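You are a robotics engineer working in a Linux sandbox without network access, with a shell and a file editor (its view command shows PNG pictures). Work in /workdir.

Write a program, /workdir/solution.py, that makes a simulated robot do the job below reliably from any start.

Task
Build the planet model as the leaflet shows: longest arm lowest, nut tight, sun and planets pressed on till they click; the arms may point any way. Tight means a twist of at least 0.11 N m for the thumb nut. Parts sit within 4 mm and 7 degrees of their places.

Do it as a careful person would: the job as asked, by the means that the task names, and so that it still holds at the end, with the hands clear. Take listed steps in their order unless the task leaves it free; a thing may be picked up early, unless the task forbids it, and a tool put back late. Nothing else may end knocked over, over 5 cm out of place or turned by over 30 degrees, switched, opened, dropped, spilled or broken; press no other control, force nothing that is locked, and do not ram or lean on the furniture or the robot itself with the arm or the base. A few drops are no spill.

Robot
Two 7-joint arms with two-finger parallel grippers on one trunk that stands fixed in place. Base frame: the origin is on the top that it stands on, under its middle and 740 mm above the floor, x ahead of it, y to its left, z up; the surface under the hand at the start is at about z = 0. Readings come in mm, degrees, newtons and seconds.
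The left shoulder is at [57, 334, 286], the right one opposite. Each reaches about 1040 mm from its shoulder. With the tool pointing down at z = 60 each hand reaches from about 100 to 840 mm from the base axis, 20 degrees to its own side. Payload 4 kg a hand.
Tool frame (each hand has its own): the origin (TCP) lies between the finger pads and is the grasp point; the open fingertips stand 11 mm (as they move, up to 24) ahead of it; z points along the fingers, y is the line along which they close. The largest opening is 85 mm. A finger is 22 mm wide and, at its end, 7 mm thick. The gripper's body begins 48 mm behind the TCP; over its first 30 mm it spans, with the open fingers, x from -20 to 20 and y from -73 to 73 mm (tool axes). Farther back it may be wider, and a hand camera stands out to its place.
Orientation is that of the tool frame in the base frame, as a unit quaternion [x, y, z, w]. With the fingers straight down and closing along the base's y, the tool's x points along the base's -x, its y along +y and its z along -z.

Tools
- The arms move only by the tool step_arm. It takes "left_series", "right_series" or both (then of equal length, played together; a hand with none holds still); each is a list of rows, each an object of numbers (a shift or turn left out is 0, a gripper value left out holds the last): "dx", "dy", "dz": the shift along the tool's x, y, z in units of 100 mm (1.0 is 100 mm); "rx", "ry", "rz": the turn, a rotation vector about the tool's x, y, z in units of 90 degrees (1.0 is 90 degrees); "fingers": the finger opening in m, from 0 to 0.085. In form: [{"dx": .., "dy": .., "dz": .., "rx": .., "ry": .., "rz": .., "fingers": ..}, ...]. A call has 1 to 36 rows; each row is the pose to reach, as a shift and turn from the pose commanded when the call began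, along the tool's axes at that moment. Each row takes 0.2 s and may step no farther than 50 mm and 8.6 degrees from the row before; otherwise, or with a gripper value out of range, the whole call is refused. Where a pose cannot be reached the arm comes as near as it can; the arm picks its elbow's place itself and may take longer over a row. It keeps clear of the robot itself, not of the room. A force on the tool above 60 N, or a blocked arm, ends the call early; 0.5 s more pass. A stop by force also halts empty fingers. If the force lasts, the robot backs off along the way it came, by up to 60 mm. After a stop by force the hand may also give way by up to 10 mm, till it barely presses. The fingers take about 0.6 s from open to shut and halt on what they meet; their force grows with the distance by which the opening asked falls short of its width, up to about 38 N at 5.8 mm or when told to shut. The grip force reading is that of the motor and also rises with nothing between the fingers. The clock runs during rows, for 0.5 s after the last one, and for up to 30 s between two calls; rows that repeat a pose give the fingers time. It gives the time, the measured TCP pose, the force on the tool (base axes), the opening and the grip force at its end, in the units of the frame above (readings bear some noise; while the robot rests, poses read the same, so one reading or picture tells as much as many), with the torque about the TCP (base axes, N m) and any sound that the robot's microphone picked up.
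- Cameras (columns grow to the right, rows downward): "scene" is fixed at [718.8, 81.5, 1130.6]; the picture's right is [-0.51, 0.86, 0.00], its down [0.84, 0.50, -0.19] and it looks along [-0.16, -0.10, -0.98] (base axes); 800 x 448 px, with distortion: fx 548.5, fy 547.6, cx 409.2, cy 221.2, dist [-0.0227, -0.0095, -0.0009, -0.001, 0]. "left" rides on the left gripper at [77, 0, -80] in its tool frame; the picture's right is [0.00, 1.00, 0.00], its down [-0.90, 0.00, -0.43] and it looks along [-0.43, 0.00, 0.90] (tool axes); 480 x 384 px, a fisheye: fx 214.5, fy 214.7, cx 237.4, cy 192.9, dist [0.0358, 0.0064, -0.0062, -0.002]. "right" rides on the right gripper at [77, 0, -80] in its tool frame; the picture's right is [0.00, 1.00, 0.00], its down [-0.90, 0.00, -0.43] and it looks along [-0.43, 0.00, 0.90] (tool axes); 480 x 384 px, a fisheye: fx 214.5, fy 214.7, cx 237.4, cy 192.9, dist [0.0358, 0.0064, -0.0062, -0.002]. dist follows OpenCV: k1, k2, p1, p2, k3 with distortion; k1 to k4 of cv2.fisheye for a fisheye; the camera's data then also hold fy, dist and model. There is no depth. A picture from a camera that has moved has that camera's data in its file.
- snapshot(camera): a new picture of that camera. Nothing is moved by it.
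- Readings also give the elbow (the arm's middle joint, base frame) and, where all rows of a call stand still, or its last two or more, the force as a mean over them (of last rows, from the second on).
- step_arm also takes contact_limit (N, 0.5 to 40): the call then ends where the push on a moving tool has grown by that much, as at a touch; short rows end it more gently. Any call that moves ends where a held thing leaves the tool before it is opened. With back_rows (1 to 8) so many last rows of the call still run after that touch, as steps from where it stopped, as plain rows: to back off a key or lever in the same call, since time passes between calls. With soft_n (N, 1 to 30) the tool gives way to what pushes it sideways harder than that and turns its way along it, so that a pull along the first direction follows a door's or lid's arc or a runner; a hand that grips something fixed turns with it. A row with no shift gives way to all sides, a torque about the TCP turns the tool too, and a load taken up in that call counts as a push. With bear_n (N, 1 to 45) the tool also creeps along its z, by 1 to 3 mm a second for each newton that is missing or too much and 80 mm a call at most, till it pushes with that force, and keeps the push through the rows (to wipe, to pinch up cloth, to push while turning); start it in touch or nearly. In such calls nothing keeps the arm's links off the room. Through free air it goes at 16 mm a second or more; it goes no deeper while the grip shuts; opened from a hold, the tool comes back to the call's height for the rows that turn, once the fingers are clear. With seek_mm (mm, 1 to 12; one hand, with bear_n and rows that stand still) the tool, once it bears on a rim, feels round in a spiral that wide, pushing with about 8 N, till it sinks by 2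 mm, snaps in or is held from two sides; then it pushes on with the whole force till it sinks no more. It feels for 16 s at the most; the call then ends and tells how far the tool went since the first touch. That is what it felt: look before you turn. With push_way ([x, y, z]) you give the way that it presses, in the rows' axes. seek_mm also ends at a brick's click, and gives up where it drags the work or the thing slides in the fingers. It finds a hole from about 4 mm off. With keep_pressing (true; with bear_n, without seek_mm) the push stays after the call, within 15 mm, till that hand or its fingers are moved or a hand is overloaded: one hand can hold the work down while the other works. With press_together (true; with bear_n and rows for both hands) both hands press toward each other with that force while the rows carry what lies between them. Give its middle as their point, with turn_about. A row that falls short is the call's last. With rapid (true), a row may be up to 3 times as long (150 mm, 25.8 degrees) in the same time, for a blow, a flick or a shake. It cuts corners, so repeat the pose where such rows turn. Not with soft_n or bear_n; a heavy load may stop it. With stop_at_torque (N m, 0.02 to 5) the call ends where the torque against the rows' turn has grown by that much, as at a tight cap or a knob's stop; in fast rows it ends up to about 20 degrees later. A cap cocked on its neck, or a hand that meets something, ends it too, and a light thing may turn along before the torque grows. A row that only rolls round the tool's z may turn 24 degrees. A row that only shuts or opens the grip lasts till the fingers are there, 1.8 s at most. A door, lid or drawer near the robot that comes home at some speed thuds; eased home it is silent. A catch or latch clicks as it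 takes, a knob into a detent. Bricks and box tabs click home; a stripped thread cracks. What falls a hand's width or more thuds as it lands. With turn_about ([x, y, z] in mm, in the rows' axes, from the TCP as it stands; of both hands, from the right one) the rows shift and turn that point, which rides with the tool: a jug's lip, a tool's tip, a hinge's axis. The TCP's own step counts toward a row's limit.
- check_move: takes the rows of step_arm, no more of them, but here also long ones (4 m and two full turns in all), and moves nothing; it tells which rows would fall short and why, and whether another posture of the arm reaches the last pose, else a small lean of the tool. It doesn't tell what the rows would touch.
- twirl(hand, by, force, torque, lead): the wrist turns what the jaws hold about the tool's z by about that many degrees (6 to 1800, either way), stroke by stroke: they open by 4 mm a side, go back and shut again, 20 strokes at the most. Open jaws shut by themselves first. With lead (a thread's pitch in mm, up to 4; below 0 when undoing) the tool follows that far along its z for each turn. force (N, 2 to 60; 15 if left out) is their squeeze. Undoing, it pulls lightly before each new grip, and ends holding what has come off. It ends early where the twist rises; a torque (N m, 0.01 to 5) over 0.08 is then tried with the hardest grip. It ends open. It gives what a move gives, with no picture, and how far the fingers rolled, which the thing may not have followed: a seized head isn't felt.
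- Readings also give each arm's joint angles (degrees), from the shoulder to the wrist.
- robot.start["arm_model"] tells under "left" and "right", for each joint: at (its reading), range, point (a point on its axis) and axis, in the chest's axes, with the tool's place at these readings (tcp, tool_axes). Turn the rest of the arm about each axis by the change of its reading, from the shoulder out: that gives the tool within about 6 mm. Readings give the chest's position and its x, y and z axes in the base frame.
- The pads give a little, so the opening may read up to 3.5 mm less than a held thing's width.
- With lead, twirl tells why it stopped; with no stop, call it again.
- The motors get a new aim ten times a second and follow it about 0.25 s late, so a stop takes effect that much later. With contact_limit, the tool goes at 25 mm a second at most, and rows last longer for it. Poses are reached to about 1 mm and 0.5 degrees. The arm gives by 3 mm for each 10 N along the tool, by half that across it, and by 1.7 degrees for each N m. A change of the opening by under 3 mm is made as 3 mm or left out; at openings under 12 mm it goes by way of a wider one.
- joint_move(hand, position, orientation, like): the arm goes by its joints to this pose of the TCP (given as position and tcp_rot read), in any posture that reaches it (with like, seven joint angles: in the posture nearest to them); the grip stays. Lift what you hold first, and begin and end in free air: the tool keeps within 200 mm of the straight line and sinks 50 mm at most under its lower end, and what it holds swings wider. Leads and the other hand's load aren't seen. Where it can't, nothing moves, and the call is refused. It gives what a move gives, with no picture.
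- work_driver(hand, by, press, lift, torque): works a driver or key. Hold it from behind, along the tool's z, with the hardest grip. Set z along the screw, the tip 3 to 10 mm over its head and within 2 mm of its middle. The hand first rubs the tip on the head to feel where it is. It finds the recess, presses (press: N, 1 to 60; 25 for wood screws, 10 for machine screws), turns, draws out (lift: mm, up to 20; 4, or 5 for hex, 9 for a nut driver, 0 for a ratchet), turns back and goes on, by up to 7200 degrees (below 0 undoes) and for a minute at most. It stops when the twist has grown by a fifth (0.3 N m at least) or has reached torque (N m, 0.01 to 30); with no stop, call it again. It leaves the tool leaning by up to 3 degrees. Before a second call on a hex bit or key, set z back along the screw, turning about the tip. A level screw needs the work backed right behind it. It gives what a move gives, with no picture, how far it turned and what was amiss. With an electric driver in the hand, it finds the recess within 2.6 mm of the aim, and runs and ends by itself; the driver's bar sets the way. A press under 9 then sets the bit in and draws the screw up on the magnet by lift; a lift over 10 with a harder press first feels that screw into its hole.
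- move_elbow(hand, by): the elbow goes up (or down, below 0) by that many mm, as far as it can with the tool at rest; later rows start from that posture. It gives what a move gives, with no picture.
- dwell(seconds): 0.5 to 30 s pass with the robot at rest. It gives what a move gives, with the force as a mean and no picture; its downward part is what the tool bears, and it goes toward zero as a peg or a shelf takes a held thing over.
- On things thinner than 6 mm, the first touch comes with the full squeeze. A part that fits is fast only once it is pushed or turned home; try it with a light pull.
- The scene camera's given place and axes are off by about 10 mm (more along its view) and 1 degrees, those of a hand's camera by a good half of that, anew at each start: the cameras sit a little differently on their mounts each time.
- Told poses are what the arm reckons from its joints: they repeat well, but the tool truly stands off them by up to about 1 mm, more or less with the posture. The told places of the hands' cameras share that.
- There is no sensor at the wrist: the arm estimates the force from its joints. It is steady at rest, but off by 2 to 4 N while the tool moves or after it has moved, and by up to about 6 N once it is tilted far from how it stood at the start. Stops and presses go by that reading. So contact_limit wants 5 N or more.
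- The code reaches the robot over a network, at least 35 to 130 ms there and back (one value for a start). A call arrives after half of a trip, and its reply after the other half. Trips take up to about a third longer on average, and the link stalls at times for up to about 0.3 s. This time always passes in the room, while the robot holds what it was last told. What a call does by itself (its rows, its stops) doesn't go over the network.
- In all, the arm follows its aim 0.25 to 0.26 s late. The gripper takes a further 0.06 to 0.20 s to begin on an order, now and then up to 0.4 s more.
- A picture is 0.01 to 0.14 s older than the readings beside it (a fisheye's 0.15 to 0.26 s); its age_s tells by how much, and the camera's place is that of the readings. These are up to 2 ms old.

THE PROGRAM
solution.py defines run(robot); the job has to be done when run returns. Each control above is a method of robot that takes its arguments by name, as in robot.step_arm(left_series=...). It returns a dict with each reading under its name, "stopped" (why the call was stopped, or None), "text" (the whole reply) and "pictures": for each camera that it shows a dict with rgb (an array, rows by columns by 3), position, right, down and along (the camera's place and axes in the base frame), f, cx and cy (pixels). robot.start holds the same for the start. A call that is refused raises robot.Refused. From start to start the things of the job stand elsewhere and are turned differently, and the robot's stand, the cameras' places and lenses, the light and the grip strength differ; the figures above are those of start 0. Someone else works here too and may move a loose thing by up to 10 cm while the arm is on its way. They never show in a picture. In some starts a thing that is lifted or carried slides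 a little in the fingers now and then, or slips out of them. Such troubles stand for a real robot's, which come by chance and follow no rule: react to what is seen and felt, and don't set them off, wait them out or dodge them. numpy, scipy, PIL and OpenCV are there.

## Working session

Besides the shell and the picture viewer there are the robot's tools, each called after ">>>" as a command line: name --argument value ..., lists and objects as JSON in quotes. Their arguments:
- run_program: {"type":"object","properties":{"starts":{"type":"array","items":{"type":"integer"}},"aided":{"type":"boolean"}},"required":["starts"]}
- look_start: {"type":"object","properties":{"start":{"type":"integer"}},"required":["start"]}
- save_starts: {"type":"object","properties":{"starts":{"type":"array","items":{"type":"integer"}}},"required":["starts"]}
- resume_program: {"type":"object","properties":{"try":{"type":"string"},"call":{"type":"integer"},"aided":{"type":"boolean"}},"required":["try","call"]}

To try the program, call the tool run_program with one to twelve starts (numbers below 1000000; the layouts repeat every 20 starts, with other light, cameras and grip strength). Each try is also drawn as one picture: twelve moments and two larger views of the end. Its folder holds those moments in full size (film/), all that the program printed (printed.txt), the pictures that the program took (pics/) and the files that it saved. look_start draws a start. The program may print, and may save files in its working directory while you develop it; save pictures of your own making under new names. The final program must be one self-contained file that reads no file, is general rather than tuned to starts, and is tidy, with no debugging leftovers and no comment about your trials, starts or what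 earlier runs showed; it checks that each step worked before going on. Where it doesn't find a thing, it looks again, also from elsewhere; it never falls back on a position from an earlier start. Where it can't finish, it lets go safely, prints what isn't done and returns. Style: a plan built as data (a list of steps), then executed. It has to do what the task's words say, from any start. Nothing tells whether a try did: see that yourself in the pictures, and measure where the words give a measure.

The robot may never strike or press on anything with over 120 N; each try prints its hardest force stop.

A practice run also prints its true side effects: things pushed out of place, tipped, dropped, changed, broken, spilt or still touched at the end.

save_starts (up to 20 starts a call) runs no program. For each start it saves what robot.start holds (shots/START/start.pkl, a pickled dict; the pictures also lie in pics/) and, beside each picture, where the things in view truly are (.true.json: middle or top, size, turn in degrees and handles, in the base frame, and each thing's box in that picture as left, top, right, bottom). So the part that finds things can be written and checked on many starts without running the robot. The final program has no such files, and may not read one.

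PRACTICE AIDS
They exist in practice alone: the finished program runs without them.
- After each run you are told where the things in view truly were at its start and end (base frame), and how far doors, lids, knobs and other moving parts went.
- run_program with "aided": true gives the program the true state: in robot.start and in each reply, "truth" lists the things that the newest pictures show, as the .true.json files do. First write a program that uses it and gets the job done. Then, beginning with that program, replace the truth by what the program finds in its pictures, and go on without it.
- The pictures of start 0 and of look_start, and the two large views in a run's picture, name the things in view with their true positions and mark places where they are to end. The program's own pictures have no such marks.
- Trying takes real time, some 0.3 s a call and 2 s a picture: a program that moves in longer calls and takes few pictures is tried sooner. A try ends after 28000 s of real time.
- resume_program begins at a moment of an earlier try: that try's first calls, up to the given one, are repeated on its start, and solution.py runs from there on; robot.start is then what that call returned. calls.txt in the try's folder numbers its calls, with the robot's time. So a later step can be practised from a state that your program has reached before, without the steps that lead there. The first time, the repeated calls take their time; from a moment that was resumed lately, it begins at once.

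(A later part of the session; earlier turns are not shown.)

View /tmp/a.png

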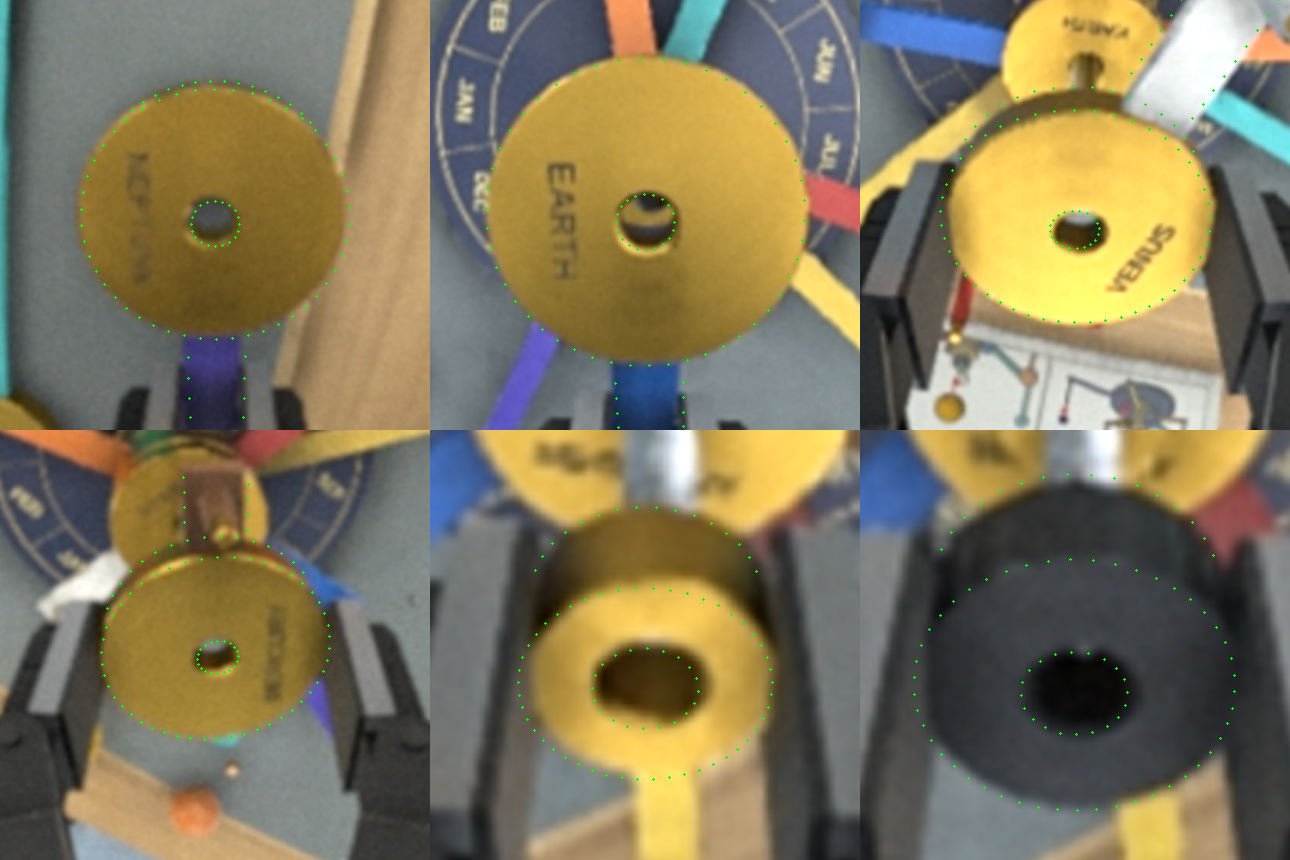

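```bash
cd /workdir/dev && ls && wc -l p*_*.py && cat build.sh && cat p1_geom.py p2_kin.py
```

```text
ba.py
build.sh
cals.pkl
crop.py
devhelp.py
dial.py
e0.py
e1.py
e2.py
e3.py
e4.py
e5.py
e6.py
gridv.py
lib0.py
mont.py
off.py
p1_geom.py
p2_kin.py
p3_parts.py
p4_view.py
p5_room.py
p6_model.py
p7_shop.py
p8_skills.py
p9_build.py
show.py
t.py
t1.py
t2.py
t3.py
t4.py
t5.py
t_kin.py
tdet.py
vis.py
  102 p1_geom.py
  180 p2_kin.py
   74 p3_parts.py
  172 p4_view.py
  150 p5_room.py
  322 p6_model.py
  191 p7_shop.py
  230 p8_skills.py
  287 p9_build.py
 1708 total
#!/bin/bash
cd /workdir; cat $(ls dev/p[0-9]*_*.py | sort -V) dev/devhelp.py dev/$1 > solution.py; python3 -m py_compile solution.py
import copy
import itertools
import math

import cv2
import numpy as np
from scipy import ndimage
from scipy.optimize import least_squares
from scipy.spatial.transform import Rotation

UP = np.array([0.0, 0.0, 1.0])
POINTING_DOWN = np.diag([1.0, -1.0, -1.0])


class Trouble(Exception):
    """A step did not work out; the message says what was seen or felt."""


# ---------------------------------------------------------------- geometry (mm, degrees)

def norm(v):
    return float(np.linalg.norm(v))


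def unit(v):
    v = np.asarray(v, float)
    return v / (np.linalg.norm(v, axis=-1, keepdims=True) + 1e-12)


def turn(rotvec):
    """Rotation matrix of a rotation vector."""
    x, y, z = rotvec
    size = math.sqrt(x * x + y * y + z * z)
    if size < 1e-9:
        return np.eye(3)
    k = np.array([[0, -z, y], [z, 0, -x], [-y, x, 0]]) / size
    return np.eye(3) + math.sin(math.radians(size)) * k + (1 - math.cos(math.radians(size))) * k @ k


def rotvec_of(R):
    return Rotation.from_matrix(R).as_rotvec(degrees=True)


def angle_between(a, b):
    return math.degrees(math.atan2(norm(np.cross(a, b)), float(np.dot(a, b))))


def turn_onto(a, b):
    """The smallest rotation that takes direction a to direction b."""
    axis = np.cross(a, b)
    if norm(axis) < 1e-9:
        axis = across(a)[0]
    return turn(unit(axis) * angle_between(a, b))


def across(axis):
    """Two unit vectors at right angles to an axis and to each other."""
    axis = unit(axis)
    u = unit(np.cross([0.0, 1.0, 0.0] if abs(axis[1]) < 0.9 else [1.0, 0.0, 0.0], axis))
    return u, np.cross(axis, u)


def wrap(angle):
    return (angle + 180.0) % 360.0 - 180.0


def heading(angle):
    return np.array([math.cos(math.radians(angle)), math.sin(math.radians(angle)), 0.0])


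def bearing(v):
    return math.degrees(math.atan2(v[1], v[0]))


def at_height(p, z):
    return np.array([p[0], p[1], z], float)


def tool_axes(yaw, pitch=0.0, roll=0.0):
    """A tool pointing down with its camera towards yaw; pitch swings the fingers to the camera's side."""
    return turn(UP * yaw) @ POINTING_DOWN @ turn([roll, 0, 0]) @ turn([0, pitch, 0])


class Pose:
    def __init__(self, p, R=None):
        self.p = np.array(p, float)
        self.R = np.eye(3) if R is None else np.array(R, float)

    def __matmul__(self, other):
        return Pose(self.p + self.R @ other.p, self.R @ other.R)

    def inverse(self):
        return Pose(-self.R.T @ self.p, self.R.T)

    def to_world(self, points):
        return np.asarray(points, float) @ self.R.T + self.p

    def to_local(self, points):
        return (np.asarray(points, float) - self.p) @ self.R

    def shifted(self, by):
        return Pose(self.p + by, self.R)


# ---------------------------------------------------------------- the robot's arms

class Linkage:
    """One arm's joints, for telling beforehand what it reaches with its elbow up."""

    def __init__(self, start, side):
        model = start["arm_model"][side]
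        chest = Pose(start["chest position"], np.array(start["chest axes"]).T)
        self.zero = np.array(model["at"], float)
        self.limits = np.array(model["range"], float)
        self.points = chest.to_world(model["point"])
        self.axes = unit(np.array(model["axis"]) @ chest.R.T)
        u, _, vt = np.linalg.svd(chest.R @ np.array(model["tool_axes"]).T)
        self.tool = Pose(chest.to_world(model["tcp"]), u @ vt)
        self.column = at_height(self.points[0], 0.0)
        self.sense = np.sign(self.axes[0][2])

    def forward(self, q):
        """The tool's pose, and each joint's point and axis."""
        R, t = np.eye(3), np.zeros(3)
        points, axes = np.empty((7, 3)), np.empty((7, 3))
        for i in range(7):
            points[i], axes[i] = R @ self.points[i] + t, R @ self.axes[i]
            R = R @ turn(self.axes[i] * (q[i] - self.zero[i]))
            t = points[i] - R @ self.points[i]
        return Pose(t, R) @ self.tool, points, axes

    def middle_line(self, q):
        """Points along the arm from above the shoulder to the gripper; the last four are past the wrist."""
        tool, joints, _ = self.forward(q)
        return np.concatenate([np.linspace(joints[1], joints[3], 5)[2:], np.linspace(joints[3], joints[5], 6),
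                               np.linspace(joints[5], tool.p, 5)[1:]])

    def follow(self, pose, q):
        """Joint angles near q that give the pose with the third joint straight, or None."""
        q = np.array(q, float)
        q[2] = 0.0
        free = [0, 1, 3, 4, 5, 6]
        for _ in range(25):
            now, points, axes = self.forward(q)
            miss = np.r_[pose.p - now.p, np.radians(rotvec_of(pose.R @ now.R.T)) * 300]
            if norm(miss) < 1.0:
                return q
            J = np.hstack([np.cross(axes, now.p - points), axes * 300])[free].T
            step = np.degrees(np.linalg.solve(J.T @ J + 40 * np.eye(6), J.T @ miss))
            q[free] += step * min(1.0, 35 / (np.abs(step).max() + 1e-9))
            q[3] = max(q[3], 3.0)
        return None

    def slack(self, q):
        """How many degrees are left to the nearest joint limit; a nearly straight elbow counts as one."""
        return min((q - self.limits[:, 0]).min(), (self.limits[:, 1] - q).min(), (q[3] - 12.0) / 2)

    def solve(self, pose):
        """The elbow-up posture for a pose, or None where the arm does not reach it."""
        wrist = pose.p - 309.0 * pose.R[:, 2] - self.column
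        span = norm(wrist - UP * self.points[1][2])
        if not 240.0 < span < 812.0:
            return None
        azimuth = bearing(wrist)
        bend = 2 * math.degrees(math.acos(min(span / 820.0, 1.0)))
        roll = wrap(swing_and_twist(pose.R)[1] - azimuth)
        q = self.follow(pose, [self.sense * azimuth, 90 - bend / 2, 0, bend, 0, 90 - bend / 2, self.sense * roll])
        if q is None:
            return None
        if abs(wrap(q[4])) > 115:
            q[4:] = q[4] + 180, -q[5], q[6] + 180
        q = wrap(q)
        return q if self.slack(q) > 3.0 else None


def swing_and_twist(R):
    """An orientation as a lean from pointing down (a rotation vector) and a yaw before that lean."""
    lean = turn_onto(-UP, R[:, 2])
    return rotvec_of(lean), bearing((lean.T @ R)[:, 0])


class Hand:
    """Moves one hand along straight lines and keeps its newest readings."""

    def __init__(self, robot, side, readings):
        self.robot, self.side, self.readings = robot, side, readings
        self.links = Linkage(robot.start, side)
        self.tool_from_camera, self.mount_error, self.mat_tone = None, np.zeros(6), np.array([4.55, -0.07, 0.02])

    def read(self, name):
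        return np.array(self.readings[f"{self.side}_{name}"], float)

    @property
    def pose(self):
        return Pose(self.read("position"), Rotation.from_quat(self.read("tcp_rot")).as_matrix())

    @property
    def gap(self):
        return float(self.read("finger_gap"))

    def call(self, control, **arguments):
        try:
            reply = getattr(self.robot, control)(**arguments)
        except self.robot.Refused as refusal:
            raise Trouble(f"{control} was refused: {refusal}") from refusal
        self.readings.update({name: value for name, value in reply.items() if name in self.readings})
        return reply

    def rows_to(self, poses, gap=None):
        here, rows = self.pose, []
        for pose in poses:
            numbers = np.r_[here.to_local(pose.p) / 100, rotvec_of(here.R.T @ pose.R) / 90]
            rows.append(dict(zip(("dx", "dy", "dz", "rx", "ry", "rz"), map(float, numbers))))
            if gap is not None:
                rows[-1]["fingers"] = float(np.clip(gap, 0, 85)) / 1000
        return rows

    def play(self, poses, gap=None, **options):
        return self.call("step_arm", **{f"{self.side}_series": self.rows_to(poses, gap)}, **options)

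    def between(self, a, b, stride):
        """Poses from a to b, turning the way that keeps the last joint within its range."""
        (lean_a, yaw_a), (lean_b, yaw_b) = swing_and_twist(a.R), swing_and_twist(b.R)
        out_a, out_b = (bearing(x.p - 309.0 * x.R[:, 2] - self.links.column) for x in (a, b))
        spin = wrap(yaw_b - out_b) - wrap(yaw_a - out_a) + wrap(out_b - out_a)
        if abs(wrap(spin)) < 12:
            spin = wrap(spin)
        count = max(1, math.ceil(norm(b.p - a.p) / stride), math.ceil(math.hypot(spin, 1.3 * norm(lean_b - lean_a)) / 8))
        return [Pose(a.p + (b.p - a.p) * t, turn(lean_a + (lean_b - lean_a) * t) @ tool_axes(yaw_a + spin * t))
                for t in np.arange(1, count + 1) / count]

    def path(self, goals, stride=45.0):
        poses = []
        for goal in goals:
            poses += self.between(poses[-1] if poses else self.pose, goal, stride)
        return poses

    def move(self, *goals, gap=None, stride=45.0, rest=0):
        """Go through the goals in free air."""
        poses = self.path(goals, stride)
        poses += poses[-1:] * rest
        while poses:
            count = len(poses) if len(poses) <= 36 else math.ceil(len(poses) / math.ceil(len(poses) / 36))
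            reply = self.play(poses[:count], gap)
            if reply["stopped"] or norm(self.pose.p - poses[count - 1].p) > 6:
                raise Trouble(f"the {self.side} hand did not get there: {reply['stopped'] or 'out of reach'}")
            poses = poses[count:]
        return reply

    def settle(self, goal, within=0.25, gap=None):
        """Go to a pose and take out what the arm misses it by."""
        for _ in range(4):
            self.move(goal, gap=gap)
            if norm(self.pose.p - goal.p) < within and norm(rotvec_of(self.pose.R.T @ goal.R)) < 0.4:
                break

    def swing_to(self, goal):
        """Go by the joints into the elbow-up posture of a pose."""
        q = self.links.solve(goal)
        if q is None:
            raise Trouble(f"the {self.side} hand does not reach {goal.p.round()}")
        self.call("joint_move", hand=self.side, position=goal.p.tolist(),
                  orientation=Rotation.from_matrix(goal.R).as_quat().tolist(), like=q.tolist())

    def look(self):
        self.call("dwell", seconds=0.5)
        return View(self, self.call("snapshot", camera=self.side)["pictures"][self.side])

    def fingers(self, gap):
        return self.play([self.pose], gap)

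    def feel(self, goal, limit, stride=4.0):
        """Go slowly towards a pose until something pushes back."""
        stride = max(stride, norm(goal.p - self.pose.p) / 34)
        return self.play(self.between(self.pose, goal, stride), contact_limit=limit)

    def ease_off(self):
        """Rise till the tool no longer bears down on anything."""
        for _ in range(6):
            force = self.read("ft_force")[2]
            if force > 3.5:
                self.play([self.pose.shifted(UP * 0.3 * (force - 1))] * 2)
```

```bash
cd /workdir/dev && cat p3_parts.py p4_view.py
```

```text
# ---------------------------------------------------------------- the gripper's shape, in tool axes

def tip_reach(gap):
    """How far the fingertips stand ahead of the TCP at this opening."""
    return math.sqrt(57.4 ** 2 - (gap / 2 - 5.5) ** 2) - 33.4


def gripper_boxes(gap):
    """Rows of (x0, y0, z0, x1, y1, z1); the first four are the pads."""
    tip, inner = tip_reach(gap), gap / 2
    finger = [(-11, inner, tip - 5, 11, inner + 7, tip), (-11, inner, tip - 37, 11, inner + 13, tip - 5),
              (-19, inner, -35, 19, inner + 33, tip - 37), (-20, 14, -90, 20, 65 + 0.14 * gap, -35)]
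    both = [box for x0, y0, z0, x1, y1, z1 in finger for box in ((x0, y0, z0, x1, y1, z1), (x0, -y1, z0, x1, -y0, z1))]
    body = [(-20, -20, -90, 20, 20, -48), (-38, -42, -180, 38, 42, -88), (-55, -25, -121, -29, 25, -84),
            (37, -10, -123, 62, 10, -102), (59, -22, -115, 97, 22, -83), (37, -55, -178, 85, 55, -130),
            (-46, -46, -355, 46, 46, -180)]
    return np.array(both + body, float)


def box_points(boxes):
    """The corners and the middles of the edges and faces of each box."""
    share = np.array(list(itertools.product((0, 0.5, 1), repeat=3)))
    return boxes[:, None, :3] + share * (boxes[:, None, 3:] - boxes[:, None, :3])


def box_distance(points, low, high):
    outside = np.maximum(low - points, points - high)
    return np.linalg.norm(np.maximum(outside, 0), axis=-1) + np.minimum(outside.max(-1), 0)


# ---------------------------------------------------------------- outlines: (points, directions along the edge)

def circle(middle, axis, radius, count=48):
    u, v = across(axis)
    angles = np.linspace(0, 2 * np.pi, count, endpoint=False)[:, None]
    return middle + radius * (np.cos(angles) * u + np.sin(angles) * v), np.cos(angles) * v - np.sin(angles) * u


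def arc(middle, axis, radius, towards, span, count):
    v = unit(np.cross(axis, towards))
    u = np.cross(v, unit(axis))
    angles = np.radians(np.linspace(-span, span, count))[:, None]
    return middle + radius * (np.cos(angles) * u + np.sin(angles) * v), np.cos(angles) * v - np.sin(angles) * u


def line(a, b, count):
    a, b = np.asarray(a, float), np.asarray(b, float)
    return a + ((np.arange(count) + 0.5) / count)[:, None] * (b - a), np.tile(unit(b - a), (count, 1))


def joined(*outlines):
    return tuple(np.concatenate(column) for column in zip(*outlines))


def sphere_outline(middle, radius, eye, count=40):
    distance = norm(eye - middle)
    shrink = radius / distance
    return circle(middle + (eye - middle) * shrink ** 2, eye - middle, radius * math.sqrt(1 - shrink ** 2), count)


def rod_outline(a, b, radius, eye, count):
    side = radius * unit(np.cross(np.subtract(b, a), eye - np.asarray(a, float)))
    return joined(line(a + side, b + side, count), line(a - side, b - side, count))


def drum_outline(radius, half_height, hole, eye):
    """A short cylinder about z with a hole: the face that is seen and the near edge of the other, or its side."""
    face, off = UP * math.copysign(half_height, eye[2]), math.hypot(eye[0], eye[1])
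    near = [arc(end, UP, radius, eye, 0.85 * math.degrees(math.acos(radius / off)), 16) for end in (-face, face) if off > 1.5 * radius]
    sides = [rod_outline(face, -face, radius, eye, 8)] if abs(eye[2]) < off else []
    if abs(eye[2]) < 0.35 * off:
        return joined(*near, *sides)
    return joined(circle(face, UP, radius), circle(face, UP, hole, 20), *near[:1], *sides)

# ---------------------------------------------------------------- pictures

def tone_of(rgb):
    """Log brightness, redness and blueness; shade changes only the first."""
    logs = np.log(rgb + 6.0)
    return np.stack([logs.mean(-1), logs[..., 0] - logs[..., 1], logs[..., 2] - logs[..., 1]], -1)


def sample(image, pixels):
    flat = np.clip(pixels, -9, 9999).reshape(-1, pixels.shape[-2], 2).astype(np.float32)
    values = cv2.remap(image, flat, None, cv2.INTER_LINEAR, borderValue=(np.nan,) * 3)
    return values.reshape(pixels.shape[:-1] + image.shape[2:])


class View:
    """A picture of a hand's camera, with the gripper and the lens's dark corners blanked out."""

    thin_lines = False

    def __init__(self, hand, picture):
        u, _, vt = np.linalg.svd(np.column_stack([picture["right"], picture["down"], picture["along"]]))
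        self.hand, self.gap, self.told = hand, hand.gap, Pose(picture["position"], u @ vt)
        hand.tool_from_camera = hand.tool_from_camera or self.told.inverse() @ hand.pose
        self.tool = self.told @ hand.tool_from_camera
        self.focal, self.middle = np.array([picture["f"], picture["fy"]]), np.array([picture["cx"], picture["cy"]])
        self.bend = np.r_[picture["dist"][::-1], 1.0]
        self.whole = np.asarray(picture["rgb"], np.float32)
        hidden = np.ones(self.whole.shape[:2], np.uint8)
        cv2.circle(hidden, tuple(self.middle.round().astype(int).tolist()), int(1.08 * self.focal[0]), 0, -1)
        for box in box_points(gripper_boxes(hand.gap)[:9]):
            cv2.fillConvexPoly(hidden, cv2.convexHull(self.project(self.tool.to_world(box)).round().astype(np.int32)), 1)
        self.rgb = np.where(hidden[..., None] > 0, np.float32("nan"), self.whole)

    def camera(self, mount_error=None):
        error = self.hand.mount_error if mount_error is None else mount_error
        return self.told @ Pose(error[:3], turn(error[3:]))

    @property
    def eye(self):
        return self.camera().p

    def project(self, points, mount_error=None):
        q = self.camera(mount_error).to_local(points)
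        off = np.hypot(q[..., 0], q[..., 1]) + 1e-9
        angle = np.minimum(np.arctan2(off, q[..., 2]), 1.5)
        return q[..., :2] * (angle * np.polyval(self.bend, angle ** 2) / off)[..., None] * self.focal + self.middle

    def rays(self, pixels):
        m = (np.asarray(pixels, float) - self.middle) / self.focal
        bent = angle = np.hypot(m[..., 0], m[..., 1]) + 1e-9
        for _ in range(6):
            angle = bent / np.polyval(self.bend, angle ** 2)
        return np.concatenate([m * (np.sin(angle) / bent)[..., None], np.cos(angle)[..., None]], -1) @ self.camera().R.T

    def tones(self, points):
        """The tone seen at each point against that of the board's mat; NaN where it is hidden."""
        return tone_of(sample(self.rgb, self.project(points))) - self.hand.mat_tone

    def variant(self, **changes):
        twin = copy.copy(self)
        vars(twin).update(changes)
        return twin

    def without(self, balls):
        """The view with what these balls (x, y, z, radius) cover blanked out."""
        hidden = np.zeros(self.rgb.shape[:2], np.uint8)
        local = self.camera().to_local(balls[:, :3])
        balls, local = balls[local[:, 2] > 10], local[local[:, 2] > 10]
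        radii = 1.1 * self.focal[0] * balls[:, 3] / np.linalg.norm(local, axis=1) + 1
        for pixel, radius in zip(self.project(balls[:, :3]).round().astype(int).tolist(), radii.round().astype(int).tolist()):
            cv2.circle(hidden, pixel, radius, 1, -1)
        return self.variant(rgb=np.where(hidden[..., None] > 0, np.float32("nan"), self.rgb))

    def trace(self, points, directions, reach):
        """For each point of an outline the clearest edge (or thin light line) within reach pixels across it."""
        pixels = self.project(points)
        along = unit(self.project(points + 0.1 * directions) - pixels)
        normals = np.stack([-along[:, 1], along[:, 0]], -1)
        steps = np.arange(-reach - 2, reach + 2.01, 0.25)
        strips = pixels[:, None] + steps[:, None] * normals[:, None]
        colours = sum(sample(self.rgb, strips + shift * along[:, None]) for shift in (-0.8, 0, 0.8)) / 3
        slope = ndimage.gaussian_filter1d(colours, 2.4, axis=1, order=2 if self.thin_lines else 1, truncate=3)
        strength = -16 * slope[..., :2].sum(-1) if self.thin_lines else 4 * np.linalg.norm(slope, axis=-1)
        strength = np.nan_to_num(strength)[:, 7:-7]
        before, peak, after = strength[:, :-2], strength[:, 1:-1], strength[:, 2:]
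        merit = peak * ((peak > before) & (peak >= after) & (before * after > 0)) / (1 + (steps[8:-8] / reach) ** 2)
        rows, best = np.arange(len(points)), merit.argmax(1)
        a, b, c = before[rows, best], peak[rows, best], after[rows, best]
        offset = steps[8:-8][best] + 0.25 * np.clip((a - c) / (2 * (a - 2 * b + c) - 1e-6), -1, 1)
        weight = np.clip((merit[rows, best] - 2.5) / 10, 0, 1)
        return pixels + offset[:, None] * normals, normals, np.where(np.isnan(colours[:, len(steps) // 2, 0]), np.nan, weight)


def fit_outline(views, outline, guess, spread, reaches=(5, 3, 2)):
    """Adjust the numbers that outline(numbers, view) depends on till it lies on the edges in all views.

    Returns them and the share of the visible outline that met an edge."""
    numbers = guess = np.array(guess, float)

    def misses(trial):
        return np.concatenate([((view.project(outline(trial, view)[0]) - pixels) * normals).sum(1)
                               for view, (pixels, normals, _) in zip(views, traces)])

    for reach in reaches:
        traces = [view.trace(*outline(numbers, view), reach) for view in views]
        weight = np.concatenate([trace[2] for trace in traces])
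        visible, weight = ~np.isnan(weight), np.nan_to_num(weight)
        for softness in (0.5 * reach, 0.3 * reach, 0.2 * reach):
            miss = misses(numbers)
            J = np.column_stack([(misses(numbers + 0.02 * step) - miss) / 0.02 for step in np.eye(len(guess))])
            trust = weight / (1 + (miss / softness) ** 2)
            prior = 1 / np.square(spread) * np.ones(len(guess))
            numbers = numbers - np.linalg.solve(J.T @ (J * trust[:, None]) + np.diag(prior),
                                                J.T @ (trust * miss) + prior * (numbers - guess))
    met = np.sqrt(weight) / (1 + (misses(numbers) / 0.9) ** 4)
    return numbers, met.sum() / max(visible.sum(), 0.4 * len(visible))


def fit_pose(views, outline, pose, spread, reaches=(5, 3, 2), axes=np.eye(3)):
    """Shift and turn a pose along these axes till its outline fits; outline(eye) is in the pose's own frame."""
    shapes = {view: outline(pose.to_local(view.eye)) for view in views}

    def moved(numbers):
        return Pose(pose.p + axes @ numbers[:3], turn(axes @ numbers[3:]) @ pose.R)

    def placed(numbers, view):
        trial = moved(numbers)
        return trial.to_world(shapes[view][0]), shapes[view][1] @ trial.R.T

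    numbers, quality = fit_outline(views, placed, np.zeros(6), spread, reaches)
    return moved(numbers), quality


def best_views(views, point, count):
    """The views that show a point most steeply and from nearest."""
    around = circle(point, UP, 10, 8)[0]
    merit = [unit(view.eye - point)[2] ** 4 / norm(view.eye - point) * np.isfinite(view.tones(around)).mean() ** 2 for view in views]
    return [views[i] for i in np.argsort(merit)[::-1][:count] if merit[i] >= 0.15 * max(merit)]


def plan_grid(frame, low, high, step, z):
    """Points of a level grid in a frame; the first index runs along its x."""
    x, y = np.meshgrid(np.arange(low[0], high[0], step), np.arange(low[1], high[1], step), indexing="ij")
    return frame.to_world(np.stack([x, y, np.full_like(x, z, float)], -1))


def plan_picture(views, grid, reach=450.0):
    """The tones on a level grid, mostly from the views that look down on it steeply and from near by."""
    tones, weights = np.zeros(grid.shape, np.float32), np.zeros(grid.shape[:2], np.float32)
    for view in views:
        near = np.abs(grid[..., :2] - view.eye[:2]).max(-1) < reach
        window = np.ix_(near.any(1), near.any(0))
        if near.any():
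            seen, sight = view.tones(grid[window]), view.eye - grid[window]
            weight = (unit(sight)[..., 2] ** 10 / np.square(sight).sum(-1)) * np.isfinite(seen[..., 0])
            tones[window] += np.nan_to_num(seen) * weight[..., None]
            weights[window] += weight
    return tones / np.where(weights > 0, weights, np.nan)[..., None]


def likeness(tones, tone, spread):
    """1 where the tones are this one, falling to 0; 0 where nothing was seen."""
    return np.nan_to_num(np.exp(-0.5 * np.square((tones - tone) / spread).sum(-1) ** 2 / 4)).astype(np.float32)


def ring_mean(image, inner, outer):
    """The mean over a ring (radii in pixels) about each pixel."""
    span = np.arange(-math.ceil(outer), math.ceil(outer) + 1)
    radius = np.hypot(span[:, None], span)
    kernel = (np.clip(outer + 0.5 - radius, 0, 1) - (np.clip(inner + 0.5 - radius, 0, 1) if inner else 0)).astype(np.float32)
    return cv2.filter2D(image, -1, kernel / kernel.sum(), borderType=cv2.BORDER_CONSTANT)
```

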